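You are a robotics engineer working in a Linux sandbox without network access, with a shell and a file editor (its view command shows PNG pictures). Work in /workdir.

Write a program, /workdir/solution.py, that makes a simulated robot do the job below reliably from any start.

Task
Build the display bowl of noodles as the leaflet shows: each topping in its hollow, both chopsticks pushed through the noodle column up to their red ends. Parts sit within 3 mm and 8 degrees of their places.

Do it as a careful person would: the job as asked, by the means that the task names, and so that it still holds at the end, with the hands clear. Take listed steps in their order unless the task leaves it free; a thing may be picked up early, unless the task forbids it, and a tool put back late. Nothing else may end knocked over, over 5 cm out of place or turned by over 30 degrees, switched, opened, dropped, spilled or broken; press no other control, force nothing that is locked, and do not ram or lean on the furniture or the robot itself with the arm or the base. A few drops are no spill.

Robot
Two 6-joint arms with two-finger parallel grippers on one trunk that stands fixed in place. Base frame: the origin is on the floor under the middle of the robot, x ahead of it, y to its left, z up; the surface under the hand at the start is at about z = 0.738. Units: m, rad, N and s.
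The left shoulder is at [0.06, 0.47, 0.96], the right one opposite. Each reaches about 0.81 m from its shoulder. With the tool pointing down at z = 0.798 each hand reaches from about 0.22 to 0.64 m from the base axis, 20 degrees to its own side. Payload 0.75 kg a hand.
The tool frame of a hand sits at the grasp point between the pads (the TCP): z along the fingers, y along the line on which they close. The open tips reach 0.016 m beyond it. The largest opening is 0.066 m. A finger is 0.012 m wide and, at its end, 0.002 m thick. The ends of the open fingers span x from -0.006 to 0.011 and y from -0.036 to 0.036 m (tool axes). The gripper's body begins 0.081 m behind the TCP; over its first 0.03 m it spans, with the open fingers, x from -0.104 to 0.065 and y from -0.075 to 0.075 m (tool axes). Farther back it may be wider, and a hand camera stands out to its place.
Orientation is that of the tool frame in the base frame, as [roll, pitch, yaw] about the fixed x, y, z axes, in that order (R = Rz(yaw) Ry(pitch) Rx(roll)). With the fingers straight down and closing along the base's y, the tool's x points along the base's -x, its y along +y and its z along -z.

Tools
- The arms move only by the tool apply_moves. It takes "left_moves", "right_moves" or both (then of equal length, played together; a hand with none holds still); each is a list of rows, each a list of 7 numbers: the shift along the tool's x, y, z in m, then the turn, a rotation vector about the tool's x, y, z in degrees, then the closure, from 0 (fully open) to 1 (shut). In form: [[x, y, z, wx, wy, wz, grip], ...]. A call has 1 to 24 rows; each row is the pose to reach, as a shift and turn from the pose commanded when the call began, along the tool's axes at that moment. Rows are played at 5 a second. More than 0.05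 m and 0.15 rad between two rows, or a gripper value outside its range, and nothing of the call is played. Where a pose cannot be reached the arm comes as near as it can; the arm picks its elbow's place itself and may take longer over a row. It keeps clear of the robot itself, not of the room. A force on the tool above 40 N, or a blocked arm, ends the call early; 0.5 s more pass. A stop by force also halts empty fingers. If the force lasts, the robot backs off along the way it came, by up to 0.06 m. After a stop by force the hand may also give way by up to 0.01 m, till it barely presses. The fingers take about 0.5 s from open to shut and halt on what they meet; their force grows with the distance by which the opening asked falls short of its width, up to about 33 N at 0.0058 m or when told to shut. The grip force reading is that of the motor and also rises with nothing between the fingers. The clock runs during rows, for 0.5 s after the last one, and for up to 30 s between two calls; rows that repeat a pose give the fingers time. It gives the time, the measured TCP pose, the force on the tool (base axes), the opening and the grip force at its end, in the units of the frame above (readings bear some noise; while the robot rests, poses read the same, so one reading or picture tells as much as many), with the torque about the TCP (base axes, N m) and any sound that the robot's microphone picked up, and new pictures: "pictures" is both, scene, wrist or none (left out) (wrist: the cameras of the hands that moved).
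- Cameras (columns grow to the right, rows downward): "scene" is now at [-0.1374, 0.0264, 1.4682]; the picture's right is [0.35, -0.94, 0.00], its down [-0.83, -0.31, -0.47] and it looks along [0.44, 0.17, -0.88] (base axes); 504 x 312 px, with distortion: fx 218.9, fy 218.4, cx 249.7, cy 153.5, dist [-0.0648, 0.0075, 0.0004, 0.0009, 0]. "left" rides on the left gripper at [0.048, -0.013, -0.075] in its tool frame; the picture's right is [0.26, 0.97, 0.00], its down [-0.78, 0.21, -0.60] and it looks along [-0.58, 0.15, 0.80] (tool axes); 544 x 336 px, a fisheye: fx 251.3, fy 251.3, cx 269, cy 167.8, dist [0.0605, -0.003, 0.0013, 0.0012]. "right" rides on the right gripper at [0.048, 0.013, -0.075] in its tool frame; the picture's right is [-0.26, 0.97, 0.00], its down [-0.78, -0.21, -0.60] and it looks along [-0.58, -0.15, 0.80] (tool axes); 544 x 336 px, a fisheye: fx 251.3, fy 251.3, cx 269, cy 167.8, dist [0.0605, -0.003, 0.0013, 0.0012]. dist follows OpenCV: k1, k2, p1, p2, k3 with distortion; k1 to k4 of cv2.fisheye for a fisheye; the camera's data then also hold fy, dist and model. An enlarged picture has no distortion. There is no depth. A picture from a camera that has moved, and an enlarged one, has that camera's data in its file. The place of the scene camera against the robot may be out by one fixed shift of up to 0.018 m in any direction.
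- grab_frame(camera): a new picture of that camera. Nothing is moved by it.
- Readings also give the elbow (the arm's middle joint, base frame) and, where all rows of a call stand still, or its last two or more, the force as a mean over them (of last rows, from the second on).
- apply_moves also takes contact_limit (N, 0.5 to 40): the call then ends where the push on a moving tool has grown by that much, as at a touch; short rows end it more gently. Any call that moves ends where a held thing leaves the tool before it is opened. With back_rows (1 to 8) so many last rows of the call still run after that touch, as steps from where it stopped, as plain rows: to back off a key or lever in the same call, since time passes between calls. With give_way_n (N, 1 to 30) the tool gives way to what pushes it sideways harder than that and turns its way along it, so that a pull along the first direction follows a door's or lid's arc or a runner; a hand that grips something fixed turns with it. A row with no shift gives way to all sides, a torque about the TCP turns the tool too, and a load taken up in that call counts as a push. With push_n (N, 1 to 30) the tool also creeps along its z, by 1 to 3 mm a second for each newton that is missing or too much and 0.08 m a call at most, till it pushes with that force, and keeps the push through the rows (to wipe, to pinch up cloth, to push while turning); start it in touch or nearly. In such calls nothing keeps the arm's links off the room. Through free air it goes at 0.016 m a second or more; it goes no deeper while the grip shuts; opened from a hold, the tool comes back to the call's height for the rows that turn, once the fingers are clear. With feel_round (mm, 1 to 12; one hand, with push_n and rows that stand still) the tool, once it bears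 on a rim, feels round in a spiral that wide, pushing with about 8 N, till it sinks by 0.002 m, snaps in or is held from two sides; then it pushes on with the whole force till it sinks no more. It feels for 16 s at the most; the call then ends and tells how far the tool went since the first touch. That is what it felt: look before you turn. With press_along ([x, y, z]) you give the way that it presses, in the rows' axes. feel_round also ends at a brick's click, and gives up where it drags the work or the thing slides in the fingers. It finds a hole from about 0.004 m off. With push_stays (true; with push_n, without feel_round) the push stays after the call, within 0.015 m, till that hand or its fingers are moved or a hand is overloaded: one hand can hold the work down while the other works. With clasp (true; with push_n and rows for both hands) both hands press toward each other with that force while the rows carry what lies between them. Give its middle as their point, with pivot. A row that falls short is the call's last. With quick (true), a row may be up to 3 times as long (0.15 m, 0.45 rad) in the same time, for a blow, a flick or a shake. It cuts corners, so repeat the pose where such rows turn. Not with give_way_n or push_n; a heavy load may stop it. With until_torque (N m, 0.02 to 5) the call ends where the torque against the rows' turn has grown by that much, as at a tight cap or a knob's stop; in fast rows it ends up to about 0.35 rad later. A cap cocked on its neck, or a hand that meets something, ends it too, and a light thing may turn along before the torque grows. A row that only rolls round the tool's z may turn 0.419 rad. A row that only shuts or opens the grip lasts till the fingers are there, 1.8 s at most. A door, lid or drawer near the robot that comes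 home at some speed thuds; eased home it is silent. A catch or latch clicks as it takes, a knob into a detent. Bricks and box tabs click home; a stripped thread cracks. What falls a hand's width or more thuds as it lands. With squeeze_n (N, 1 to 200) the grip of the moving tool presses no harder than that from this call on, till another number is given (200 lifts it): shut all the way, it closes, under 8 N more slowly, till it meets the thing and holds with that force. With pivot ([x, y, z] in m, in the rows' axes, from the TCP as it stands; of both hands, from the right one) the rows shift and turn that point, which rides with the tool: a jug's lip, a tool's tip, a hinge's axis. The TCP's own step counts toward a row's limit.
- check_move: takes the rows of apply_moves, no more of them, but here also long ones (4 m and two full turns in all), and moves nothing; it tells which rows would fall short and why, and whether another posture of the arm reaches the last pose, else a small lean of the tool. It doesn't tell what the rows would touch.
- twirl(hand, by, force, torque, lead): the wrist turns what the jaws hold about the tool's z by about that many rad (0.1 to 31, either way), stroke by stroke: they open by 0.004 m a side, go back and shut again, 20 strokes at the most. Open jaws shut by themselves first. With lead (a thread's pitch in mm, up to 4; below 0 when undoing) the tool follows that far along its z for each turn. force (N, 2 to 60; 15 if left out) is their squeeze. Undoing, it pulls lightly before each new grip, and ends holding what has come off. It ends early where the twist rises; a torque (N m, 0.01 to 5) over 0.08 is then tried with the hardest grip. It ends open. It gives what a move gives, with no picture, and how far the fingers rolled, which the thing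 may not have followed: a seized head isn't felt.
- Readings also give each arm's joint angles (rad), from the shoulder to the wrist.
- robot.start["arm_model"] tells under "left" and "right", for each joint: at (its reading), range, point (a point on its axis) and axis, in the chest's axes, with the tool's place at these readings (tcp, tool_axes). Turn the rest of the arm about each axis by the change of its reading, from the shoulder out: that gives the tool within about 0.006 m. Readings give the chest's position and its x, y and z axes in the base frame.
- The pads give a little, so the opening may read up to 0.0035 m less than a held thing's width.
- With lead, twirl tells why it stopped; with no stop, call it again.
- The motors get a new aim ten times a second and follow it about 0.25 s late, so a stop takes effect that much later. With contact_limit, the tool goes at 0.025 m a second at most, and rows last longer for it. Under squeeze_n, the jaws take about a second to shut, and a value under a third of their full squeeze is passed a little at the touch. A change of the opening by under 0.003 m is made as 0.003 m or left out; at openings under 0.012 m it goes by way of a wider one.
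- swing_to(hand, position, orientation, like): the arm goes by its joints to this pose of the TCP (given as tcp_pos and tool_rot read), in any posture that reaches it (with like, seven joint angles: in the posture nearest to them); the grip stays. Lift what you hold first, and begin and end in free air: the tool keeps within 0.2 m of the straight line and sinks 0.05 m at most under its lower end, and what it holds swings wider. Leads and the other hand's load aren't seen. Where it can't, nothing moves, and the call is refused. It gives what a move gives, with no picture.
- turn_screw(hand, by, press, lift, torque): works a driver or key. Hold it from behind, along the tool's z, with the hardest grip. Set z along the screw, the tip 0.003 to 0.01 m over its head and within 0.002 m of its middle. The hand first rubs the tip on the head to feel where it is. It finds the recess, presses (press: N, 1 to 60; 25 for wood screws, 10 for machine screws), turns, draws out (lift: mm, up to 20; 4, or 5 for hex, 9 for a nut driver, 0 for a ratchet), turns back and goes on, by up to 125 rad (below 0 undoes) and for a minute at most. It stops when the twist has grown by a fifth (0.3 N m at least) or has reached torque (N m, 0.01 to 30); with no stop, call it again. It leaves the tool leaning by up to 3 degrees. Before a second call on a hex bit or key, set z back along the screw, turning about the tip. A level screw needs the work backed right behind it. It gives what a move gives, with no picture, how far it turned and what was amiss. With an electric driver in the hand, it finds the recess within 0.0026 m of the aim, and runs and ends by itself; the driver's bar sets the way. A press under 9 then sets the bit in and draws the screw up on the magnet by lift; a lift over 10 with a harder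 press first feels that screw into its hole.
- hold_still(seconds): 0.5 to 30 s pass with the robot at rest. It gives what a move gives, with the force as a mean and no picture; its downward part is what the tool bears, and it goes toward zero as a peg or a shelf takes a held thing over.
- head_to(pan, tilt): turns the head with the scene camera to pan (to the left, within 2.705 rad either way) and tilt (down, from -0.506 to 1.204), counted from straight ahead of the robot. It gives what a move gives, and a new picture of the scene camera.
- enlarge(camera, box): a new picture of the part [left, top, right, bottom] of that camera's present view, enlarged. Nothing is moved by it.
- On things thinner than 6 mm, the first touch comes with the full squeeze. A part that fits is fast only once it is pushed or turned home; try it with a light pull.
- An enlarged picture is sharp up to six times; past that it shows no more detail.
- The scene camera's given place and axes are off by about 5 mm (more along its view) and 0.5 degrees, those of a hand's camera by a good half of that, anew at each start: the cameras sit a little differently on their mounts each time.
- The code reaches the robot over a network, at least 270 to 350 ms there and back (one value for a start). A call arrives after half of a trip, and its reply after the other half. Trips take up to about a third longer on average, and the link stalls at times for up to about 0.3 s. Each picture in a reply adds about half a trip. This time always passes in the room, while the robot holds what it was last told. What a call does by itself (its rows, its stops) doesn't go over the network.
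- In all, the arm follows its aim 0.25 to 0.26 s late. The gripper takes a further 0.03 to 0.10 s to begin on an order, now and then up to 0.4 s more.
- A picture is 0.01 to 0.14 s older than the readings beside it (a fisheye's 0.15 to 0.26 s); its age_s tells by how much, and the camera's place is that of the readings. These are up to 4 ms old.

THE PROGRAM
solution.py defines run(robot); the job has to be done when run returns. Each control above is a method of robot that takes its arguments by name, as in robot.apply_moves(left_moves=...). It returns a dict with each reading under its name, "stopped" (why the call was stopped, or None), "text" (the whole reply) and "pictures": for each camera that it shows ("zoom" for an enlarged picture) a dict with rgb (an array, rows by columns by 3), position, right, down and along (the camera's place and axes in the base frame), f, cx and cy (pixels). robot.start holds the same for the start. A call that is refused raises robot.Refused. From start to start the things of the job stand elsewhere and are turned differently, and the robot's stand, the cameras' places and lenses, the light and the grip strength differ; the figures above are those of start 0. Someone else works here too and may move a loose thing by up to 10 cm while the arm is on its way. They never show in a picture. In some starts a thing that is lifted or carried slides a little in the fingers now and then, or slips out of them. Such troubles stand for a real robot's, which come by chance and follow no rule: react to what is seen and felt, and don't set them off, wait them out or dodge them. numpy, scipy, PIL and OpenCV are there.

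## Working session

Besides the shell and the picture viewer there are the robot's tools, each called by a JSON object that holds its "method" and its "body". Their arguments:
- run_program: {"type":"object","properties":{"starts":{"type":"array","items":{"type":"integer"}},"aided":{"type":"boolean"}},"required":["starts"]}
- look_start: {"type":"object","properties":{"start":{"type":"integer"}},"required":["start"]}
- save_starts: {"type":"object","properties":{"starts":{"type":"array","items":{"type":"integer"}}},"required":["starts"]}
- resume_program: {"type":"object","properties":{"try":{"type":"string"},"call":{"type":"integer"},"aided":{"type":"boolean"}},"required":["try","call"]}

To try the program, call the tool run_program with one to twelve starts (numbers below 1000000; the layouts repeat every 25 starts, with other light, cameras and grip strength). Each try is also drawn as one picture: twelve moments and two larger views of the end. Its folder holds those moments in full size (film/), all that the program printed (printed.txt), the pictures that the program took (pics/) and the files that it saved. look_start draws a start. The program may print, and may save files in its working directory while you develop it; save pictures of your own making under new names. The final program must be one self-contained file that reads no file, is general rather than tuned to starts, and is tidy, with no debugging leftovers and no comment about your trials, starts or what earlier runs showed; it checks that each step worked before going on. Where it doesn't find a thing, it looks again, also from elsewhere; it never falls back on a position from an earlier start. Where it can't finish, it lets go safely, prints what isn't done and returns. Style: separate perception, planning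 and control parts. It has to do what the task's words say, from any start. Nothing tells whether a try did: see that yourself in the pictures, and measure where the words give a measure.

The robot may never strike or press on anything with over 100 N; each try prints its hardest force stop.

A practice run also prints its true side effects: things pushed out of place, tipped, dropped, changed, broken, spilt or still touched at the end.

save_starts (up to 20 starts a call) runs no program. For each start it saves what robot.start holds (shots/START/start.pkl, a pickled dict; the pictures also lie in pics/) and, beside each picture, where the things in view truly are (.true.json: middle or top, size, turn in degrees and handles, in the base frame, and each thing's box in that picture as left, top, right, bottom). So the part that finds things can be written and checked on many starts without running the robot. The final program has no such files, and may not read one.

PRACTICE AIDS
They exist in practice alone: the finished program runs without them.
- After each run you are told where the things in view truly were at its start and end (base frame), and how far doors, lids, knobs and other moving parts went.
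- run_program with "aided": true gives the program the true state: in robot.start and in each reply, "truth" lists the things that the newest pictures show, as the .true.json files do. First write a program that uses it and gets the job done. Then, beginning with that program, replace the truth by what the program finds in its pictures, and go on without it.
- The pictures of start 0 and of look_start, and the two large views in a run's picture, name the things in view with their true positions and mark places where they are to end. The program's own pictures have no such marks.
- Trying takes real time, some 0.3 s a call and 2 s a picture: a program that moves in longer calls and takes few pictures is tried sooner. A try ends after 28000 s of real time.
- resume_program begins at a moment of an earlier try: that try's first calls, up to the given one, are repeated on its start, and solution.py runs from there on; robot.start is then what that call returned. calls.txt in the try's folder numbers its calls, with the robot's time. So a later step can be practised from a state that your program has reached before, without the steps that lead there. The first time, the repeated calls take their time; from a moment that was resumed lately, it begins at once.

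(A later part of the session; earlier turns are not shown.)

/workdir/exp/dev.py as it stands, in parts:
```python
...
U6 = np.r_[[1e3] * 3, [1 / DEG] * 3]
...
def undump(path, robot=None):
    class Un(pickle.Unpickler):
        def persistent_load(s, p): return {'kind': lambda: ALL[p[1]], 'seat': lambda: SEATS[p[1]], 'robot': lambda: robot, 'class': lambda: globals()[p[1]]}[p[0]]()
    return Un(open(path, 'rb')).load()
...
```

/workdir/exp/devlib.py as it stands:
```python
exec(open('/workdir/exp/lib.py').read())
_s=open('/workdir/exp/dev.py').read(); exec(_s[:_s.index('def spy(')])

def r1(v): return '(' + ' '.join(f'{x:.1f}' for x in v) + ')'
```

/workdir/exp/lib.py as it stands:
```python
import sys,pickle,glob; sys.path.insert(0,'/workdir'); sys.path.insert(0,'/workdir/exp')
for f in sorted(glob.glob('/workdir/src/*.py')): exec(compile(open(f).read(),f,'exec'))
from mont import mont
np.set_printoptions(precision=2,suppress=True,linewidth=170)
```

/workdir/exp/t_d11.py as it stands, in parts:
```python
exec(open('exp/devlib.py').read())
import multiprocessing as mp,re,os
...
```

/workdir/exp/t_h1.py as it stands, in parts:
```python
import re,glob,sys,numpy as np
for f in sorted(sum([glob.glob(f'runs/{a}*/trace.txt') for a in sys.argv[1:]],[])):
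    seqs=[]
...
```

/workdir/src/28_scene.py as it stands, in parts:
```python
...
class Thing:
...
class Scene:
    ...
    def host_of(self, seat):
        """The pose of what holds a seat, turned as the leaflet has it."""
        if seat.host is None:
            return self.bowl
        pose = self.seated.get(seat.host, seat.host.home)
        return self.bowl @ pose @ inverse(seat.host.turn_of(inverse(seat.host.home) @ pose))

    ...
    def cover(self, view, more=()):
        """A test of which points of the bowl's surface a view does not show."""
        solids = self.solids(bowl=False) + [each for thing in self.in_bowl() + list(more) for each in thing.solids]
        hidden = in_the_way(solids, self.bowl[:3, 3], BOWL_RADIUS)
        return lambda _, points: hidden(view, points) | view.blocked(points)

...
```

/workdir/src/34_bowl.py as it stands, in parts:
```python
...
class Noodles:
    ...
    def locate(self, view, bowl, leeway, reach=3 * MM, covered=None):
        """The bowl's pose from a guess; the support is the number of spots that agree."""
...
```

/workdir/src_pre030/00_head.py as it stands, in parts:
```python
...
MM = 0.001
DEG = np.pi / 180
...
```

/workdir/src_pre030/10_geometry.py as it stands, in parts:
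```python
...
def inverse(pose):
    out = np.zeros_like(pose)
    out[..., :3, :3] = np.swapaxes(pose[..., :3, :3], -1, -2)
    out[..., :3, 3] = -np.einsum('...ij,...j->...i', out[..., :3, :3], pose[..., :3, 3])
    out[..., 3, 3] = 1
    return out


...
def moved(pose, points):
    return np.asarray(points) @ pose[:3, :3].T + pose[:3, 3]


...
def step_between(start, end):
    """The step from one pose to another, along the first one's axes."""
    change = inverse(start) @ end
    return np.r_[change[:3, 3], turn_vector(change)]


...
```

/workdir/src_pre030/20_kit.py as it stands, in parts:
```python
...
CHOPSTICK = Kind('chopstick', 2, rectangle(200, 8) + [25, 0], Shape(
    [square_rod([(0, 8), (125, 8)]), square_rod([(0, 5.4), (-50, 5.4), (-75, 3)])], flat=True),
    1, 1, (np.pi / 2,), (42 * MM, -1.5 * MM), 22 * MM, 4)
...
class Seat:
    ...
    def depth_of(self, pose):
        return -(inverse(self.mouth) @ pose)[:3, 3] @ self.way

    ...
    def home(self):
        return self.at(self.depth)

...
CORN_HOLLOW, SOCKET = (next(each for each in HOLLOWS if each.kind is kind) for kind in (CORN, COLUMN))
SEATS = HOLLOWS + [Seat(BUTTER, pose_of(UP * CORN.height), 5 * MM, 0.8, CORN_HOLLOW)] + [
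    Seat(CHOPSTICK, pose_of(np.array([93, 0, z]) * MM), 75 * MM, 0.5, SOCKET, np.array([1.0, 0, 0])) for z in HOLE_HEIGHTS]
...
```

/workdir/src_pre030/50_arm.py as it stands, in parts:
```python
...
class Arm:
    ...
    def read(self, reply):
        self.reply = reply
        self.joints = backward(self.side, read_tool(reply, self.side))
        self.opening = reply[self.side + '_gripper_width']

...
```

```bash
cd /workdir && cat src/20_kit.py | sed -n 1,243p
```

```text
# ======================================================================================
# The kit as a model (sizes in millimetres; each part's origin is the middle of its foot)
# ======================================================================================

def sixteen_sides(radius):
    return ring(radius, 16, np.pi / 16)


def egg_outline(half_length, half_width):
    angle = np.arange(20) * np.pi / 10
    return np.c_[half_length * np.cos(angle), half_width * np.sin(angle) * (1 - 0.2 * np.cos(angle))]


def cut_square(side, cut):
    quarter = np.array([[side / 2, side / 2 - cut], [side / 2 - cut, side / 2]])
    return np.vstack([quarter @ about(2, k * np.pi / 2)[:2, :2].T for k in range(4)])


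def bevelled(outline, height, bevel, inset, chamfer=1.5):
    """A prism with a bevelled top and a chamfered foot."""
    return loft(outline, [(0, chamfer), (1.5, 0), (height - bevel, 0), (height, inset)])


def spiral(radius, pitch, width, z, until):
    angle = np.arange(-50, until, 12) * DEG
    middle = radius - pitch * angle / (2 * np.pi)
    return [(at_height((middle + side)[:, None] * heading(angle)[:, :2], z), UP) for side in (width / 2, -width / 2)]


def square_rod(sections):
    """A rod along x from (x, side) pairs."""
    return Hull(np.vstack([np.c_[np.full(4, x), rectangle(side, side)] for x, side in sections]) * MM)


@dataclass(eq=False)
class Kind:
    """A kind of part.

    turns: in how many equal turns about z it fills its place. looks: in how many it
    looks the same. grips: the directions across which it can be held. grip_at: where
    along x and z the fingertips take it. rest: its origin's height in its holder.
    rolls: in how many equal turns about x it is the same.
    """
    name: str
    count: int
    outline: np.ndarray
    shape: Shape
    turns: int
    looks: int
    grips: tuple
    grip_at: tuple = (0.0, 8.5 * MM)
    rest: float = 0.0
    rolls: int = 1

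    @property
    def height(self):
        return self.shape.corners[:, 2].max()

    @property
    def radius(self):
        return length(self.outline).max() * MM

    @property
    def stands_free(self):
        """Whether it is a part that needs no holder."""
        return bool(self.grips) and not self.rest


def topping(name, count, outline, top, marks, turns, looks, grips, **more):
    return Kind(name, count, outline, Shape([bevelled(outline, *top)], marks), turns, looks, grips, **more)


def column_shape():
    """A block with a plain cap and two holes through it."""
    levels = [at_height(rectangle(36, across), z) for z, across in ((0, 23.2), (123.2, 23.2), (131, 12.1))]
    marks = [(np.c_[np.full(5, 18 * end), loop(rectangle(6.3, 6.3) + [0, z], 0)[0][:, :2]], np.array([end, 0.0, 0.0]))
             for end in (1, -1) for z in HOLE_HEIGHTS]
    marks += [(levels[1][:2] * [1, side, 1], np.array([0.0, side, 0.0])) for side in (1, -1)]
    return Shape([Hull(np.vstack(levels) * MM)], marks, flat=True)


ALL_FLATS = tuple(np.arange(8) * np.pi / 8)
SQUARE_FLATS = (0.0, np.pi / 2)
HOLE_HEIGHTS = (101.2, 116.1)
PALE_RINGS = ((-3.2, 10.8), (3.7, 3.7), (-10.9, -3.6), (10.7, -2.5), (-3.8, -10.6))

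FISH = topping('fish cake', 2, sixteen_sides(15), (15.7, 1.1, 1.1), spiral(8.89, 4.49, 2.25, 15.7, 480), 16, 1, ALL_FLATS)
BAMBOO = topping('bamboo shoot', 2, rectangle(40, 15), (17, 2.0, 1.5), [loop(rectangle(37.7, 7.7), 17)], 2, 2, SQUARE_FLATS)
EGG = topping('egg half', 2, egg_outline(25, 18), (17.8, 1.0, 0.9),
              [loop(egg_outline(23.9, 16.75), 17.8)] + [loop(ring(r, 32) - [4.47, 0], 17.8) for r in (11.73, 7.65)],
              1, 1, SQUARE_FLATS, grip_at=(-3.9 * MM, 9.0 * MM))
PORK = topping('pork slice', 3, sixteen_sides(25), (15.7, 1.1, 1.1),
               [loop(ring(22.37, 48), 15.7)] + spiral(19.29, 9.7, 3.0, 15.7, 560), 16, 1, ALL_FLATS)
ONION = topping('spring onion', 1, cut_square(32, 3.6), (15, 2.4, 1.6),
                [loop(ring(r, 12) + at, 15) for at in PALE_RINGS for r in (3.55, 1.9)], 4, 1, SQUARE_FLATS)
BUTTER = topping('butter cube', 1, rectangle(16, 16), (16, 1.5, 1.5), [], 4, 4, SQUARE_FLATS, grip_at=(0.0, 9.5 * MM), rolls=2)
CORN = Kind('sweetcorn', 1, sixteen_sides(21), Shape(
    [bevelled(sixteen_sides(21), 14.8, 0, 0, 0.7)],
    [loop(sixteen_sides(21), 14.8), loop(rectangle(17.66, 17.66), 14.8)]), 4, 4, ALL_FLATS)
MUSHROOM = Kind('mushroom', 1, sixteen_sides(18), Shape(
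    [loft(sixteen_sides(18), [(0, 0), (13.5, 0), (17.1, 2.1), (20, 6)])],
    [loop(ring(1, 12) * np.tile([11.36, 2.77], 6)[:, None], 20)]), 16, 2, ALL_FLATS)
SEAWEED = Kind('seaweed sheet', 2, rectangle(42, 4), Shape(
    [bevelled(rectangle(42, 4), 68, 1.5, 1, 1)]), 2, 2, SQUARE_FLATS, (0.0, 34 * MM), 4 * MM, 2)
COLUMN = Kind('noodle column', 1, rectangle(36, 24), column_shape(), 2, 2, SQUARE_FLATS, (0.0, 66 * MM))
COLUMN_CAP = np.array(list(itertools.product(range(-15, 16, 3), range(-8, 9, 2), [127]))) * MM
CHOPSTICK = Kind('chopstick', 2, rectangle(200, 8) + [25, 0], Shape(
    [square_rod([(0, 8), (125, 8)]), square_rod([(0, 5.4), (-50, 5.4), (-75, 3)])], flat=True),
    1, 1, (np.pi / 2,), (42 * MM, -1.5 * MM), 22 * MM, 4)


def leaflet_shape():
    """A board that leans back, with a bowl printed in each of its panels."""
    lean = about(1, 32 * DEG)
    bowls = [(103, 47, 50, 38), (-100, 43, 35, 35), (52, 126, 36, 28), (-50, 128, 38, 30), (-145, 129, 39, 31)]
    bowls += [(y, 219, 40, 31) for y in (156, 54, -49, -153)]
    chains = [ring(1, 24) * [wide, high] + [y, z] for y, z, wide, high in bowls] + [rectangle(425, 303) + [0, 151]]
    marks = [(np.roll(loop(chain, 0)[0], 1, 1) @ lean.T, -lean[:, 0]) for chain in chains]
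    board = box_corners((1, -212, 0), (5, 212, 303)) @ lean.T
    return Shape([Hull(np.vstack([board, board * [1, 1, 0]]) * MM)], marks)


def fixture(name, along, across, shape, looks):
    return Kind(name, 1, rectangle(along, across), shape, looks, looks, ())


RACK = fixture('seaweed rack', 150, 40, Shape([box((-75, -20, 0), (75, 20, 16.5))], flat=True), 2)
REST = fixture('chopstick rest', 145, 90, Shape(
    [box((-72, -45, 0), (73, 45, 4)), box((-47, -45, 4), (-37, 45, 18)), box((63, -45, 4), (73, 45, 18))], flat=True), 1)
LEAFLET = fixture('leaflet', 10, 425, leaflet_shape(), 1)

TOPPINGS = (FISH, BAMBOO, EGG, PORK, CORN, ONION, MUSHROOM, BUTTER)
KINDS = TOPPINGS + (SEAWEED, COLUMN, CHOPSTICK)

HOLDERS = {RACK: (SEAWEED, [flat_pose(x * MM, 0, SEAWEED.rest, 0) for x in (-40, 40)]),
           REST: (CHOPSTICK, [flat_pose(-62 * MM, y * MM, CHOPSTICK.rest, 0) for y in (-25, 25)])}

BOWL_RADIUS = 135 * MM
NOODLE_RADIUS = 119 * MM
RIM_HEIGHT = 13.7 * MM
SURFACE_HEIGHT = 71.3 * MM


@dataclass(eq=False)
class Seat:
    """A place for a part in the bowl, or in the part that is its host.

    The mouth is the part's pose as it enters, and the way is where it comes from.
    The bowl's origin is the middle of the noodles' surface.
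    """
    kind: Kind
    mouth: np.ndarray
    depth: float
    play: float
    host: object = None
    way: np.ndarray = field(default_factory=UP.copy)

    def at(self, depth):
        return self.mouth @ pose_of(-depth * self.way)

    def depth_of(self, pose):
        return -(inverse(self.mouth) @ pose)[:3, 3] @ self.way

    @property
    def home(self):
        return self.at(self.depth)

    def turn_of(self, pose):
        """The nearest of the equal turns in which a part fills the seat, from its pose about its home."""
        return flat_pose(0, 0, 0, yaw_of(pose) - wrap(yaw_of(pose), 2 * np.pi / self.kind.turns))

    @property
    def rocking(self):
        """How far the part can lean in its place."""
        return 0.6 * DEG if self.kind in TOPPINGS else 2.4 * self.play * MM / self.depth

    @property
    def lead(self):
        """The point of the part that enters first."""
        return self.way * (self.kind.shape.corners @ self.way).min()

    def holds(self, pose):
        """Whether a part at a pose about its home is all the way in."""
        return length(pose[:2, 3]) < (self.play + 2) * MM and pose[2, 3] < 1.4 * MM

    @property
    def outline(self):
        return moved(self.mouth, at_height(grown(self.kind.outline, self.play), 0) * MM)[:, :2] / MM


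def leaning(kind, tilt):
    """The pose of a part that is tilted by a rotation vector and still stands on the floor."""
    return pose_of(-UP * (kind.shape.corners @ turn(tilt)[2]).min(), turn(tilt))


def lying(kind, tilt):
    """The same with the part's middle over the origin."""
    pose = leaning(kind, tilt)
    return shifted(pose, -moved(pose, kind.shape.middle) * [1, 1, 0])


def turned_in_place(kind, pose, vector):
    """A part's pose after a turn about its middle, in its own axes."""
    return pose @ pose_of(kind.shape.middle, turn(vector)) @ pose_of(-kind.shape.middle)


def hollow(kind, x, y, yaw, depth=5.0, play=0.5):
    return Seat(kind, flat_pose(x * MM, y * MM, 0, yaw * DEG), depth * MM, play)


HOLLOWS = [
    hollow(FISH, -26.15, -28.27, 6.2, play=0.6), hollow(FISH, 20.0, -30.3, 6.2, play=0.6),
    hollow(BAMBOO, -22.1, 58.2, 90), hollow(BAMBOO, 8.0, 58.2, 90),
    hollow(EGG, 49.45, -70.97, 124.9), hollow(EGG, 80.55, -31.15, 159.1),
    hollow(PORK, -87.15, 5.96, 176.0, play=0.93), hollow(PORK, -67.0, -56.22, -140.0, play=0.93),
    hollow(PORK, -9.35, -86.94, -96.1, play=0.93),
    hollow(CORN, 85.55, 25.91, 16.85, play=0.84), hollow(ONION, 52.3, 62.3, 50),
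    hollow(MUSHROOM, -65.4, 61.02, 5.3, play=0.7),
    hollow(SEAWEED, 27.6, 96.6, -16.1, depth=19.3), hollow(SEAWEED, -27.6, 96.6, 16.1, depth=19.3),
    hollow(COLUMN, -0.05, 7.9, 0, depth=19.3, play=0.65)]
CORN_HOLLOW, SOCKET = (next(each for each in HOLLOWS if each.kind is kind) for kind in (CORN, COLUMN))
SEATS = HOLLOWS + [Seat(BUTTER, pose_of(UP * CORN.height), 5 * MM, 0.8, CORN_HOLLOW)] + [
    Seat(CHOPSTICK, pose_of(np.array([93, 0, z]) * MM), 75 * MM, 0.5, SOCKET, np.array([1.0, 0, 0])) for z in HOLE_HEIGHTS]
BOWL = Shape([], [loop(each.outline, 0) for each in HOLLOWS])
RIM = Shape([], [loop(ring(radius, 48), z) for radius, z in ((135, 13.7), (120, 0))])
BOWL_PROFILE = np.array([(66, 0), (98, 20), (120, 46), (131, 71.3)])


def bowl_solids():
    """The bowl up to the noodles' surface, and its rim in pieces."""
    foot, top = -SURFACE_HEIGHT / MM, RIM_HEIGHT / MM
    solids = [Hull(np.vstack([at_height(ring(radius, 32), foot + z) for radius, z in BOWL_PROFILE]) * MM)]
    wall = [ring(radius, 24) for radius in (121, 132, 128, 136)]
    for k in range(24):
        solids.append(Hull(np.vstack([at_height(each[[k - 1, k]], z) for each, z in zip(wall, (0, 0, top, top))]) * MM))
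    return solids


BOWL_SOLIDS = bowl_solids()

STEPS = ((FISH, BAMBOO), (EGG, PORK), (CORN, ONION, MUSHROOM), (BUTTER,), (SEAWEED,), (COLUMN,), (CHOPSTICK,))
```

```bash
cd /workdir && cat exp/dev.py | cut -c1-260 && ls runs/030_start41 | sed 's/[0-9]\+/N/g' | sort | uniq -c && ls exp/t_h* && cat exp/t_h2.py exp/t_h3.py 2>/dev/null | cut -c1-240
```

```text
import pickle, time, traceback, os
np.set_printoptions(precision=2, suppress=True, linewidth=170)
U6 = np.r_[[1e3] * 3, [1 / DEG] * 3]
ALL = {k.name: k for k in KINDS + (RACK, REST, LEAFLET)}


class Rec:
    def __init__(s, robot):
        s.r = robot; s.start = robot.start; s.Refused = robot.Refused; s.log = []; s.real = {}; s.n = 0; s.t = 0; s.truth = robot.start.get('truth', [])
    def __getattr__(s, n):
        def f(**k):
            s.n += 1; t0 = time.time(); r = getattr(s.r, n)(**k); e = s.real.setdefault(n + k.get('camera', ''), [0, 0]); e[0] += 1; e[1] += time.time() - t0; s.t = r.get('time', s.t)
            if r.get('truth'): s.truth = r['truth']
            s.log.append((s.n, n, k, {a: b for a, b in r.items() if a not in ('pictures',)})); return r
        return f
    def save(s): pickle.dump(s.log, open('log.pkl', 'wb'))


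class Pk(pickle.Pickler):
    def persistent_id(s, o):
        if isinstance(o, Kind): return ('kind', o.name)
        if isinstance(o, Seat): return ('seat', SEATS.index(o))
        if isinstance(o, Rec): return ('robot', 0)
        if isinstance(o, type) and o.__module__ == Kind.__module__: return ('class', o.__name__)


def dump(o, path):
    with open(path, 'wb') as f: Pk(f).dump(o)


def undump(path, robot=None):
    class Un(pickle.Unpickler):
        def persistent_load(s, p): return {'kind': lambda: ALL[p[1]], 'seat': lambda: SEATS[p[1]], 'robot': lambda: robot, 'class': lambda: globals()[p[1]]}[p[0]]()
    return Un(open(path, 'rb')).load()
Scene.__setstate__ = lambda s, d: s.__dict__.update({**dict(cleared=[], doubtful=[], cramped=[], lost={}), **{k: v for k, v in d.items() if k not in ('mistaken', 'bowl_way')}})


REC = [None]
def snap(job, *more):
    dump((REC[0].n, job, more), f'snap{REC[0].n}.pkl')


def drawn(view, items, name):
    im = np.ascontiguousarray(view.rgb[..., ::-1]).clip(0, 255).astype(np.uint8)
    for shape, pose in items:
        for p in view.project(moved(pose, shown_points(view, shape, pose, 200 if shape is not BOWL else 600)[0])):
            cv2.circle(im, (int(round(p[0])), int(round(p[1]))), 1, (255, 255, 0), -1)
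    cv2.imwrite(f'v{REC[0].n:04d}_{name}.jpg', im)


def spy(cls, name, after):
    old = getattr(cls, name)
    def new(self, *a, **k):
        r = old(self, *a, **k); after(r, self, *a, **k); return r
    setattr(cls, name, new)


def _light(view):
    v = View.__new__(View); v.__dict__.update(view.__dict__); v._smooth = {}; v._edges = {}; return v


def say(*a): print(f'[{REC[0].n}]', *a)
def keep(name, *o): dump(o, f'd{REC[0].n:04d}_{name}.pkl')
def r1(v): return '(' + ' '.join(f'{x:.1f}' for x in v) + ')'
def _standing(r, eye, view, thing, scene, reach):
    say(f'  standing {thing.kind.name} {r.support:.2f}', r1(step_between(thing.pose, r.pose) * U6)); drawn(view, [(thing.kind.shape, r.pose)], 'stand')
    keep('stand', _light(view), thing, scene, reach)
def _held(r, eye, views, kind, pose, reach, hidden=None):
    say(f'  held {r.support:.2f}', r1(step_between(pose, r.pose) * U6), 'sd', r1(np.sqrt(np.diag(r.spread)) * U6))
    for k, view in enumerate(views): drawn(view, [(kind.shape, r.pose)], f'held{k}')
    keep('held', [_light(v) for v in views], kind, pose, reach, eye.arm.tool)
def _bowl(r, eye, view, noodles, scene, reach, held=(), level=False):
    say('  bowl', r and (r.support, r1(step_between(scene.bowl, r.pose) * U6)))
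    if not r or r.support < 20: drawn(view, [(BOWL, r.pose if r else scene.bowl)], 'bowl'); keep('bowl', _light(view), scene, reach, held)
_fs, _fa = find_seated, find_askew
def find_seated(views, seat, home, hidden):
    r = _fs(views, seat, home, hidden); say(f'  seated {seat.kind.name} {r.support:.2f}', r1(step_between(home, r.pose) * U6))
    for k, view in enumerate(views): drawn(view, [(seat.kind.shape, r.pose)], f'seated{k}')
    keep('seated', [_light(v) for v in views], seat, home); return r
def find_askew(views, thing, hidden):
    r = _fa(views, thing, hidden); say(f'  askew {r.support:.2f}', r1(step_between(thing.pose, r.pose) * U6)); return r
spy(HandEye, 'find_lying', _standing); spy(HandEye, 'find_held', _held); spy(HandEye, 'find_bowl', _bowl)
spy(HandEye, 'find_fingers', lambda r, eye: say('  fingers', r, eye.arm.model.mount[:3, 3] * 1e3))
spy(Head, 'find_bowl', lambda r, h, sc, *a: say('  head bowl', sc.bowl[:2, 3] * 1e3, round(yaw_of(sc.bowl) / DEG, 1)))
spy(Hands, 'pick', lambda r, h, t: say('  picked', t.thing.kind.name, f'w {h.arm.opening * 1e3:.1f} cost {t.cost:.1f} pitch {np.arcsin(t.hold.tool[2, 0]) / DEG:.0f} bank {np.arcsin(t.bank[2, 1]) / DEG:.0f}', t.seat and SEATS.index(t.seat)))
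spy(Hands, 'enter', lambda r, h, seat, mouth, k: say('  enter', k, r, r1(step_between(mouth, h.part) * U6), h.arm.reply[h.side + '_force']))
def _hole(r, h, s):
    home, column = r; m = inverse(column @ s.mouth) @ h.part; d = s.depth_of(inverse(column) @ h.part); p = np.array([-s.depth + max(d - .018, 0), 0, 0])
    say(f'  HOLE depth {d * 1e3:.1f} off', r1(moved(m, p)[1:] * 1e3), 'angles', r1(turn_vector(m) / DEG), 'lag', r1(step_between(h.arm.model.tool(h.arm.wish) @ h.held.pose, h.part) * U6))
spy(Hands, 'look_at_hole', _hole)
def _watch(r, h, s):
    say('  column', r1(h.scene.bowl[:2, 3] * 1e3), r1(step_between(h.scene.bowl @ SOCKET.home, r[1]) * U6), h.arm.reply[h.side + '_force'])
    drawn(r[0], [(COLUMN.shape, r[1])] + ([(CHOPSTICK.shape, h.part)] if h.held else []), 'column'); keep('column', _light(r[0]), h.scene, h.held and h.part)
spy(Hands, 'watch_column', _watch)
_ft = find_threaded
def find_threaded(view, scene, home):
    r = _ft(view, scene, home); say(f'  threaded {r.support:.2f}', r1(step_between(home, r.pose) * U6)); drawn(view, [(CHOPSTICK.shape, r.pose)], 'threaded'); return r
spy(Arm, 'play', lambda r, arm, *a, **k: r and say('  CUT', r))
_update = update_scene
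def update_scene(scene, chart, **k):
    keep('chart', _light(chart.view), scene); _update(scene, chart, **k); say('  missing', [k.name for k in TONES if scene.missing(k)], len(scene.unseen), rss())
    drawn(chart.view, [(t.kind.shape, t.pose) for t in scene.loose], 'chart')
_ff = find_fallen
def find_fallen(views, suspect, scene):
    t0 = time.process_time(); r = _ff(views, suspect, scene); t = Thing(suspect.kind, r.pose)
    say(f'  fallen {r.support:.2f} tilt {tilt_of(r.pose) / DEG:.0f} lean {length(lean_of(r.pose)) / DEG:.0f}', r1(t.middle * 1e3), 'low', round((t.corners[:, 2].min() - scene.table) * 1e3, 1), f'views {len(views)} cpu {time.process_time() - t0:.0f}')
    for k, view in enumerate(views): drawn(view, [(suspect.kind.shape, r.pose)], f'fallen{k}')
    keep('fallen', [_light(v) for v in views], suspect, scene); return r
spy(Spotter, 'suspect', lambda r, s, k: say(f'  suspect {k.name} {r[0]:.2f}', r[1] and r1(r[1].middle * 1e3)))


def before(cls, name, first):
    old = getattr(cls, name)
    def new(self, *a, **k):
        first(self, *a, **k); return old(self, *a, **k)
    setattr(cls, name, new)


def _move(job, t, seats):
    say('MOVE', t.thing.kind.name, t.side, r1(t.thing.pose[:2, 3] * 1e3), [SEATS.index(s) for s in seats], f't={REC[0].t}', rss()); snap(job, t, seats)
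before(Job, 'move', _move)
before(Job, 'take_stock', lambda job: snap(job))
before(Hands, 'examine', lambda h, t: say('EXAMINE', t.kind.name, r1(t.middle * 1e3), rss()))
before(Hands, 'put_down', lambda h, g: say('  put down', r1(g[:3, 3] * 1e3), f'tilt {tilt_of(g) / DEG:.0f}'))
before(Hands, 'inspect', lambda h, t: say('INSPECT', t))
before(Hands, 'drag', lambda h, s: say('DRAG', s.side, s.poses[-1][:2, 3] * 1e3, round(yaw_of(s.poses[-1]) / DEG, 1)))
before(Hands, 'let_go', lambda h: say('  let go', r1((inverse(h.scene.bowl) @ h.part)[:3, 3] * 1e3), h.arm.reply[h.side + '_force']))


final_run = run
def run(robot):
    import sys, contextlib
    REC[0] = r = Rec(robot); t0 = time.time()
    with open('trace.txt', 'w', 1) as f, contextlib.redirect_stdout(f):
        try: experiment(r)
        except Exception: traceback.print_exc(-3, file=f, chain=False)
        finally: r.save(); print('real', {k: (v[0], round(v[1])) for k, v in r.real.items()}, 'cpu', round(time.process_time()), 'rss', rss())
    print(''.join([l[:110].rstrip() + '; ' for l in open('trace.txt') if l.startswith(('Looking', 'Stopped', 'Traceback', 'Not done', 'Done'))][-6:]), f'calls {r.n} t {r.t} real {time.time() - t0:.0f}')
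spy(Hands, 'feel_edge', lambda r, h, m: say('  edge', r1((r - m)[:3, 3] * 1e3)))
      1 calls.txt
      5 dN_chart.pkl
     68 dN_column.pkl
      1 dN_fallen.pkl
     85 dN_held.pkl
     31 dN_seated.pkl
     24 dN_stand.pkl
      1 film
      1 film.png
      1 log.pkl
      1 pics
      1 printed.txt
     29 snapN.pkl
      1 solution.py
      1 trace.txt
      5 vN_chart.jpg
     68 vN_column.jpg
      3 vN_fallenN.jpg
    146 vN_heldN.jpg
     57 vN_seatedN.jpg
     24 vN_stand.jpg
      7 vN_threaded.jpg
exp/t_h1.py
```

```bash
cd /workdir && sed -n '/^class Noodles/,$p' src/34_bowl.py && cat src/27_calibration.py
```

```text
class Noodles:
    """The pattern on the bowl's surface as a map, by which any camera can place the bowl."""
    HALF = 128 * MM
    STAGES = ((1.0 * MM, 20), (0.4 * MM, 14))

    def __init__(self, views, bowl):
        self.maps = []
        for step, _ in self.STAGES:
            layers = [self.flatten(view, bowl, step) for view in views]
            count = np.maximum(sum(valid for _, valid in layers), 1)
            self.maps.append((sum(detail for detail, _ in layers) / count).astype(np.float32))

    def flatten(self, view, bowl, step, covered=None, beyond=0.0):
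        half = self.HALF + beyond
        picture, valid = flat_picture(view, bowl, half, step)
        if not beyond:
            valid &= length(flat_grid(half, step)) < NOODLE_RADIUS
        if step < 0.5 * MM:
            valid &= cv2.dilate(hollows_picture(half, step), np.ones((3, 3))) < 0.01
        if covered is not None:
            hidden = covered(view, moved(bowl, flat_grid(half, 2 * MM))).astype(np.float32)
            valid &= cv2.resize(hidden, valid.shape) < 0.01
        green = picture[..., 1]
        return fine_detail(green, valid, max(0.8, 0.5 * MM / step), 2.5 * MM / step + 1).astype(np.float32), valid

    def matches(self, view, bowl, stage, reach, covered):
        """The spots of the map that a view shows, their shifts in it, and how many were looked for."""
        step, size = self.STAGES[stage]
        known, span = self.maps[stage], int(np.ceil(reach / step)) + 1
        seen, valid = self.flatten(view, bowl, step, covered, span * step if stage == 0 else 0.0)
        if stage:
            seen, valid = np.pad(seen, span), np.pad(valid, span)
        spots, shifts, sought = [], [], 0
        for row, column in itertools.product(range(size, len(known) - size, size), repeat=2):
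            patch = known[row - size:row + size + 1, column - size:column + size + 1]
            window = np.s_[row - size:row + size + 2 * span + 1, column - size:column + size + 2 * span + 1]
            if (patch != 0).mean() < 0.6 or valid[window].mean() < (0.5 if stage else 0.2):
                continue
            sought += 1
            scores = cv2.matchTemplate(seen[window] + np.float32(0.01), patch, cv2.TM_CCORR_NORMED)
            _, best, _, (x, y) = cv2.minMaxLoc(scores)
            if best < (0.65 if stage else 0.5) or not 0 < min(x, y) <= max(x, y) < 2 * span:
                continue
            slope_y, slope_x = np.gradient(scores[y - 1:y + 2, x - 1:x + 2])
            cross = (slope_x[2, 1] - slope_x[0, 1]) / 2
            bend = np.array([[scores[y, x - 1] + scores[y, x + 1] - 2 * best, cross],
                             [cross, scores[y - 1, x] + scores[y + 1, x] - 2 * best]])
            fraction = -np.linalg.solve(bend - 1e-6 * np.eye(2), [slope_x[1, 1], slope_y[1, 1]])
            if np.abs(fraction).max() < 1:
                spots.append((np.array([column, row]) - (len(known) - 1) / 2) * step)
                shifts.append((np.array([x, y]) - span + fraction) * step)
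        return np.reshape(spots, (-1, 2)), np.reshape(shifts, (-1, 2)), sought

    def locate(self, view, bowl, leeway, reach=3 * MM, covered=None):
        """The bowl's pose from a guess; the support is the number of spots that agree."""
        prior, agreed, spread = bowl, 0, None
        rounds = [(0, reach, 3 * MM), (0, 6 * MM, 1.2 * MM)] * (reach > 4 * MM)
        for stage, span, slack in rounds + [(1, 3.5 * MM, 0.8 * MM), (1, 1.2 * MM, 0.35 * MM)]:
            spots, shifts, sought = self.matches(view, bowl, stage, span, covered)
            if len(spots) < 5:
                return Fit(prior, 0)
            _, good = cv2.estimateAffinePartial2D(spots / MM, (spots + shifts) / MM, ransacReprojThreshold=slack / MM)
            good = good.ravel() > 0
            if good.sum() < 5:
                return Fit(prior, 0)
            spots, shown, guess = at_height(spots, 0), moved(bowl, at_height(spots + shifts, 0)), bowl
            if stage:
                good[:] = True

            def misses(step):
                pose = guess @ step_pose(step)
                off = np.cross(unit(moved(pose, spots[good]) - view.eye), shown[good] - view.eye)
                return np.r_[off.ravel() / (0.4 * slack), step_between(prior, pose) / leeway]

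            result = least_squares(misses, np.zeros(6), loss='cauchy', x_scale=[MM] * 3 + [DEG] * 3, max_nfev=20)
            bowl = guess @ step_pose(result.x)
            agreed = int((length(result.fun[:-6].reshape(-1, 3)) < 2).sum())
            spread = np.linalg.inv(result.jac.T @ result.jac + 1e-9 * np.eye(6))
        return Fit(bowl, agreed, spread) if agreed > 0.3 * sought else Fit(prior, 0)

    def covered(self, view, bowl, points):
        """Whether a view shows something else than the pattern at a grid of points of the surface."""
        step = self.STAGES[0][0]
        known, (seen, _) = self.maps[0], self.flatten(view, bowl, step)
        off, both = (cv2.GaussianBlur(each, (0, 0), 2.0) for each in ((seen - known) ** 2, seen ** 2 + known ** 2))
        mask = cv2.morphologyEx((off > 0.45 * both + 0.1).astype(np.uint8), cv2.MORPH_CLOSE, disc(6))
        cells = (cv2.transform(points, inverse(bowl)[:2]) + self.HALF) / step
        return cv2.remap(mask, cells.astype(np.float32), None, cv2.INTER_NEAREST) > 0

    def spot(self, view, near, reach):
        """The rough pose of the bowl, turned any way, within a reach of where it was."""
        step = self.STAGES[0][0]
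        seen, _ = self.flatten(view, near, step, beyond=reach)
        score, pose = match_turned(seen + np.float32(0.05), self.maps[0], step, np.arange(0, 360, 2) * DEG)
        return Fit(near @ pose, score)




@dataclass
class Sighting:
    """A thing's pose as a hand's camera saw it, and its pose as the head saw it."""
    side: str
    joints: np.ndarray
    in_camera: np.ndarray
    pose: np.ndarray
    error: np.ndarray


class ArmModel:
    """Where a hand truly is at given joint readings.

    The errors are those of the readings, of the sag under the arm's weight, and of the
    hand's seat on the wrist.
    """
    LEEWAY = np.r_[np.full(3, 1.5 * DEG), np.full(3, 3 * DEG), np.full(6, 0.03), np.full(3, 3 * MM), np.full(3, 0.6 * DEG)]

    def __init__(self, side, mount):
        self.side, self.mount = side, mount
        self.adjust(np.eye(4), np.zeros(len(self.LEEWAY)))

    def adjust(self, base, errors):
        self.base, self.offsets, self.sag, self.seat = base, errors[:6], errors[6:12], step_pose(errors[12:])

    def tool(self, joints):
        true = joints + self.offsets + self.sag * weight_levers(self.side, joints)
        return self.base @ forward(self.side, true) @ self.seat

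    def camera(self, joints):
        return self.tool(joints) @ self.mount

    def joints(self, tool):
        joints = backward(self.side, inverse(self.base) @ tool @ inverse(self.seat)) - self.offsets
        return wrap(joints - self.sag * weight_levers(self.side, joints))


class Calibration:
    """Fits the models of both arms, and their place under the head, to all sightings so far."""
    LEEWAY = np.r_[np.full(3, 12 * MM), np.full(3, 0.6 * DEG), ArmModel.LEEWAY, ArmModel.LEEWAY]

    def __init__(self, models, head):
        self.models, self.head = models, pose_of(head)
        self.sightings = []
        self.values = np.zeros(len(self.LEEWAY))

    def apply(self, values):
        errors = values * self.LEEWAY
        base = self.head @ step_pose(errors[:6]) @ inverse(self.head)
        for side, part in zip(SIDES, np.split(errors[6:], 2)):
            self.models[side].adjust(base, part)

    def misses(self, values):
        self.apply(values)
        misses = [values]
        for side in SIDES:
            own = [(each.joints, each.in_camera, each.pose, each.error) for each in self.sightings if each.side == side]
            if own:
                joints, in_camera, pose, error = map(np.array, zip(*own))
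                off = inverse(pose) @ self.models[side].camera(joints) @ in_camera
                misses.append((np.c_[off[:, :3, 3], turn_vector(off)] / error).ravel())
        return np.concatenate(misses)

    def forget(self, side):
        self.sightings = [each for each in self.sightings if each.side != side]
        self.add()

    def add(self, *sightings):
        self.sightings += sightings
        start = self.values
        self.values = start + least_squares(lambda step: self.misses(start + step), np.zeros_like(start),
                                            loss='soft_l1', f_scale=2.0, max_nfev=25).x
        self.apply(self.values)
```

```bash
cd /workdir && cat > exp/t_h2.py <<'EOF'
exec(open('exp/devlib.py').read())
import glob,sys
from multiprocessing import Pool
def work(run):
    out=[]
    sn=sorted(glob.glob(f'{run}/snap*.pkl'),key=lambda f:int(f.split('snap')[-1][:-4]))[-1]
    noodles=undump(sn)[1].hands.head.noodles
    rows=[]
    for f in sorted(glob.glob(f'{run}/d*_column.pkl')):
        g=f.replace('column','held')
        if not os.path.exists(g): continue
        far0,scene,part=undump(f); (near,far),kind,pose,reach,tool=undump(g)
        seat=[s for s in SEATS[-2:] if s not in scene.seated][0]
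        column=scene.host_of(seat); d=seat.depth_of(inverse(column)@part)
        cov=scene.cover(near,[Thing(CHOPSTICK,pose)])
        r=3.5*MM
        a=noodles.locate(near,scene.bowl,np.r_[r,r,.8*MM,.3*DEG,.3*DEG,1.3*DEG],r,cov)
        b=noodles.locate(near,scene.bowl,np.r_[r,r,3*MM,2*DEG,2*DEG,2*DEG],r,cov)
        hole=moved(SOCKET.home@seat.mouth,seat.lead)
        if not a.support or not b.support: out.append(f'{f[-16:-11]} none'); continue
        dd=moved(inverse(a.pose)@b.pose,hole)-hole
        out.append(f'{f[-16:-11]} d {d*1e3:.0f} n {a.support} {b.support} level {r1(step_between(scene.bowl,a.pose)*U6)} free {r1(step_between(scene.bowl,b.pose)*U6)} sd {r1(np.sqrt(np.diag(b.spread))*U6)} hole {r1(dd*1e3)}')
    return run,out
with Pool(2) as p:
    for run,out in p.imap(work,[f'runs/{a}' for a in sys.argv[1:]]):
        print(run); print('\n'.join(out[::max(1,len(out)//8)]))
EOF
OMP_NUM_THREADS=1 python3 exp/t_h2.py 030_start41 030_start61 030_start44 030_start56 2>&1 | cut -c1-200
```

```text
runs/030_start41
d0515 d -9 n 127 127 level (-0.4 -0.1 -0.4 -0.0 -0.0 -0.1) free (-0.4 -0.1 -0.4 -0.0 -0.0 -0.1) sd (0.1 0.0 0.1 0.0 0.0 0.0) hole (-0.0 0.0 -0.0)
d0548 d 48 n 165 165 level (-0.2 0.2 -0.1 0.0 -0.0 -0.1) free (-0.2 0.2 -0.1 0.0 -0.0 -0.1) sd (0.0 0.0 0.0 0.0 0.0 0.0) hole (-0.0 -0.0 -0.0)
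d0589 d 1 n 173 173 level (-0.1 -0.6 -0.6 0.1 -0.1 -0.1) free (-0.1 -0.6 -0.6 0.1 -0.1 -0.1) sd (0.0 0.0 0.0 0.0 0.0 0.0) hole (-0.0 -0.0 -0.0)
d0683 d -8 n 148 148 level (-0.5 -1.0 -0.4 -0.0 -0.0 -0.1) free (-0.5 -1.0 -0.4 -0.0 -0.0 -0.1) sd (0.0 0.0 0.0 0.0 0.0 0.0) hole (-0.0 0.0 -0.0)
d0727 d 1 n 153 153 level (-0.4 -0.5 -0.4 0.1 -0.1 -0.1) free (-0.4 -0.5 -0.4 0.1 -0.1 -0.1) sd (0.0 0.0 0.0 0.0 0.0 0.0) hole (-0.0 -0.0 -0.0)
d0821 d 1 n 172 172 level (-0.7 -0.9 -0.6 0.1 -0.1 -0.1) free (-0.7 -0.9 -0.6 0.1 -0.1 -0.1) sd (0.0 0.0 0.0 0.0 0.0 0.0) hole (-0.0 -0.0 -0.0)
d0871 d 1 n 164 164 level (-0.6 -0.8 -0.5 0.0 -0.1 -0.2) free (-0.6 -0.8 -0.5 0.0 -0.1 -0.2) sd (0.0 0.0 0.0 0.0 0.0 0.0) hole (-0.0 0.0 -0.0)
d0959 d 5 n 173 173 level (-1.2 -0.7 0.2 0.0 0.1 -0.2) free (-1.2 -0.7 0.2 0.0 0.1 -0.2) sd (0.0 0.0 0.0 0.0 0.0 0.0) hole (0.0 -0.0 0.0)
d0980 d 47 n 152 152 level (-0.4 -1.0 -0.2 -0.0 -0.1 -0.1) free (-0.4 -1.0 -0.2 -0.0 -0.1 -0.1) sd (0.0 0.0 0.0 0.0 0.0 0.0) hole (-0.0 0.0 -0.0)
runs/030_start61
d0433 d -9 n 114 115 level (-1.1 0.1 0.7 -0.3 -0.1 -0.0) free (-1.1 0.1 0.7 -0.3 -0.1 -0.0) sd (0.1 0.0 0.1 0.0 0.0 0.0) hole (-0.0 0.0 -0.0)
d0446 d 2 n 130 129 level (-1.4 0.2 0.7 -0.2 -0.1 -0.1) free (-1.3 0.2 0.8 -0.2 -0.1 -0.1) sd (0.0 0.0 0.0 0.0 0.0 0.0) hole (0.0 0.0 0.0)
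d0463 d 2 n 138 138 level (-1.0 0.4 0.5 -0.1 -0.2 0.0) free (-1.0 0.4 0.5 -0.1 -0.2 0.0) sd (0.0 0.0 0.0 0.0 0.0 0.0) hole (0.0 0.0 0.0)
d0478 d 2 n 130 131 level (-1.2 0.3 0.5 -0.2 -0.1 -0.0) free (-1.2 0.3 0.5 -0.2 -0.1 -0.0) sd (0.0 0.0 0.0 0.0 0.0 0.0) hole (0.0 0.0 0.0)
d0488 d 36 n 174 173 level (-0.9 0.3 0.3 -0.1 -0.0 0.0) free (-0.9 0.3 0.3 -0.1 -0.0 0.0) sd (0.0 0.0 0.0 0.0 0.0 0.0) hole (-0.0 0.0 0.0)
d0497 d 76 n 170 169 level (-0.9 0.6 0.0 -0.1 -0.2 -0.1) free (-0.9 0.6 0.0 -0.1 -0.2 -0.1) sd (0.0 0.0 0.0 0.0 0.0 0.0) hole (-0.0 0.0 -0.0)
d0521 d 21 n 183 183 level (-0.9 0.6 0.3 -0.1 -0.2 -0.1) free (-0.9 0.6 0.3 -0.1 -0.2 -0.1) sd (0.0 0.0 0.0 0.0 0.0 0.0) hole (-0.0 0.0 0.0)
d0530 d 61 n 172 172 level (-0.9 0.5 0.1 -0.1 -0.2 -0.1) free (-0.9 0.5 0.1 -0.1 -0.2 -0.1) sd (0.0 0.0 0.0 0.0 0.0 0.0) hole (-0.0 0.0 0.0)
runs/030_start44
d0535 d -9 n 121 121 level (-0.6 0.7 -0.1 0.1 0.0 0.0) free (-0.6 0.7 -0.1 0.1 0.0 0.0) sd (0.1 0.0 0.1 0.0 0.0 0.0) hole (-0.0 -0.0 -0.0)
d0539 d 5 n 143 143 level (-0.6 0.9 -0.2 0.1 0.0 -0.0) free (-0.6 0.9 -0.2 0.1 0.0 -0.0) sd (0.0 0.0 0.0 0.0 0.0 0.0) hole (-0.0 -0.0 -0.0)
d0542 d 20 n 164 163 level (-0.5 0.7 0.2 0.1 0.0 -0.0) free (-0.5 0.7 0.2 0.1 0.0 -0.0) sd (0.0 0.0 0.0 0.0 0.0 0.0) hole (0.0 -0.0 0.0)
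d0545 d 37 n 176 176 level (-0.4 0.8 -0.0 0.1 0.1 -0.0) free (-0.4 0.8 -0.0 0.1 0.1 -0.0) sd (0.0 0.0 0.0 0.0 0.0 0.0) hole (0.0 -0.0 -0.0)
d0548 d 51 n 157 157 level (-0.4 0.6 -0.0 0.0 0.0 0.0) free (-0.4 0.6 -0.0 0.0 0.0 0.0) sd (0.0 0.0 0.0 0.0 0.0 0.0) hole (-0.0 -0.0 -0.0)
d0551 d 65 n 154 154 level (-0.2 -0.1 0.2 0.0 0.0 -0.0) free (-0.2 -0.1 0.2 0.0 0.0 -0.0) sd (0.0 0.0 0.0 0.0 0.0 0.0) hole (0.0 -0.0 0.0)
d0554 d 75 n 147 147 level (0.0 -0.1 0.0 0.0 0.1 -0.0) free (0.0 -0.1 0.0 0.0 0.1 -0.0) sd (0.0 0.0 0.0 0.0 0.0 0.0) hole (0.0 -0.0 -0.0)
d0576 d -10 n 172 171 level (-0.2 0.3 -0.1 0.1 0.0 -0.0) free (-0.2 0.3 -0.1 0.1 0.0 -0.0) sd (0.0 0.0 0.0 0.0 0.0 0.0) hole (-0.0 0.0 -0.0)
d0580 d 5 n 187 187 level (-0.3 0.5 0.1 0.1 0.0 -0.1) free (-0.3 0.5 0.1 0.1 0.0 -0.1) sd (0.0 0.0 0.0 0.0 0.0 0.0) hole (0.0 -0.0 0.0)
d0583 d 20 n 193 193 level (-0.0 0.4 -0.2 0.1 0.0 0.0) free (-0.0 0.4 -0.2 0.1 0.0 0.0) sd (0.0 0.0 0.0 0.0 0.0 0.0) hole (0.0 -0.0 -0.0)
d0586 d 36 n 169 169 level (-0.3 0.4 -0.1 0.1 -0.0 -0.1) free (-0.3 0.4 -0.2 0.1 -0.0 -0.1) sd (0.0 0.0 0.0 0.0 0.0 0.0) hole (-0.0 -0.0 -0.0)
d0589 d 48 n 163 163 level (-0.3 0.5 -0.1 0.1 0.1 -0.1) free (-0.3 0.5 -0.1 0.1 0.1 -0.1) sd (0.0 0.0 0.0 0.0 0.0 0.0) hole (0.0 -0.0 -0.0)
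d0592 d 61 n 168 168 level (-0.0 0.2 -0.2 0.1 0.1 -0.1) free (-0.1 0.2 -0.2 0.1 0.1 -0.1) sd (0.0 0.0 0.0 0.0 0.0 0.0) hole (0.0 -0.0 -0.0)
d0595 d 72 n 158 158 level (0.1 0.2 -0.2 0.0 0.0 -0.1) free (0.1 0.2 -0.2 0.0 0.0 -0.1) sd (0.0 0.0 0.0 0.0 0.0 0.0) hole (0.0 -0.0 -0.0)
d0598 d 75 n 157 157 level (-0.1 0.3 -0.3 0.1 0.0 -0.1) free (-0.1 0.3 -0.3 0.1 0.0 -0.1) sd (0.0 0.0 0.0 0.0 0.0 0.0) hole (-0.0 -0.0 -0.0)
runs/030_start56
d0461 d -9 n 136 136 level (-0.8 0.1 -1.1 0.0 -0.0 -0.1) free (-0.8 0.1 -1.1 0.0 -0.0 -0.1) sd (0.1 0.0 0.0 0.0 0.0 0.0) hole (-0.0 -0.0 -0.0)
d0465 d 5 n 125 125 level (-1.0 -0.6 -0.8 0.0 0.0 -0.0) free (-1.0 -0.6 -0.8 0.0 0.0 -0.0) sd (0.1 0.0 0.0 0.0 0.0 0.0) hole (-0.0 -0.0 -0.0)
d0468 d 18 n 152 152 level (-0.8 -0.6 -0.9 0.1 -0.0 -0.1) free (-0.8 -0.6 -0.9 0.1 -0.0 -0.1) sd (0.0 0.0 0.0 0.0 0.0 0.0) hole (-0.0 -0.0 -0.0)
d0471 d 33 n 169 169 level (-1.1 0.7 -0.7 0.2 0.0 -0.0) free (-1.1 0.7 -0.7 0.2 0.0 -0.0) sd (0.0 0.0 0.0 0.0 0.0 0.0) hole (-0.0 -0.0 -0.0)
d0474 d 48 n 157 157 level (-0.7 0.3 -0.8 0.0 -0.1 -0.1) free (-0.7 0.3 -0.8 0.0 -0.1 -0.1) sd (0.0 0.0 0.0 0.0 0.0 0.0) hole (-0.0 -0.0 -0.0)
d0477 d 61 n 148 147 level (-0.6 0.6 -0.7 0.0 -0.0 -0.0) free (-0.7 0.6 -0.7 0.0 -0.0 -0.0) sd (0.0 0.0 0.0 0.0 0.0 0.0) hole (-0.0 -0.0 -0.0)
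d0480 d 73 n 126 126 level (-0.7 0.4 -0.3 0.0 0.0 -0.1) free (-0.7 0.4 -0.3 0.0 0.0 -0.1) sd (0.0 0.0 0.0 0.0 0.0 0.0) hole (-0.0 -0.0 -0.0)
d0483 d 77 n 109 109 level (-0.7 0.3 -0.6 0.1 -0.0 -0.1) free (-0.7 0.3 -0.6 0.1 -0.0 -0.1) sd (0.0 0.0 0.1 0.0 0.1 0.0) hole (0.0 -0.0 -0.0)
d0502 d -9 n 167 167 level (-0.5 0.1 -0.8 0.0 -0.1 -0.0) free (-0.5 0.1 -0.8 0.0 -0.1 -0.0) sd (0.0 0.0 0.0 0.0 0.0 0.0) hole (-0.0 0.0 -0.0)
d0506 d 5 n 177 177 level (-0.7 0.4 -1.0 0.1 -0.0 -0.2) free (-0.7 0.4 -1.0 0.1 -0.0 -0.2) sd (0.0 0.0 0.0 0.0 0.0 0.0) hole (-0.0 -0.0 -0.0)
d0509 d 21 n 186 186 level (-0.5 0.6 -1.1 0.1 -0.0 -0.2) free (-0.5 0.6 -1.1 0.1 -0.0 -0.2) sd (0.0 0.0 0.0 0.0 0.0 0.0) hole (-0.0 -0.0 -0.0)
d0512 d 35 n 166 166 level (-0.7 0.6 -0.8 0.1 -0.0 -0.1) free (-0.7 0.6 -0.8 0.1 -0.0 -0.1) sd (0.0 0.0 0.0 0.0 0.0 0.0) hole (-0.0 -0.0 -0.0)
d0515 d 50 n 164 164 level (-0.4 0.5 -0.6 0.0 -0.0 -0.1) free (-0.4 0.5 -0.6 0.0 -0.0 -0.1) sd (0.0 0.0 0.0 0.0 0.0 0.0) hole (-0.0 -0.0 -0.0)
d0518 d 63 n 185 185 level (-0.3 0.4 -0.9 0.1 -0.1 -0.1) free (-0.3 0.4 -0.9 0.1 -0.1 -0.1) sd (0.0 0.0 0.0 0.0 0.0 0.0) hole (-0.0 -0.0 -0.0)
d0521 d 75 n 182 181 level (-0.4 0.4 -0.7 0.1 -0.1 -0.1) free (-0.4 0.4 -0.7 0.1 -0.1 -0.1) sd (0.0 0.0 0.0 0.0 0.0 0.0) hole (-0.0 -0.0 -0.0)
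```

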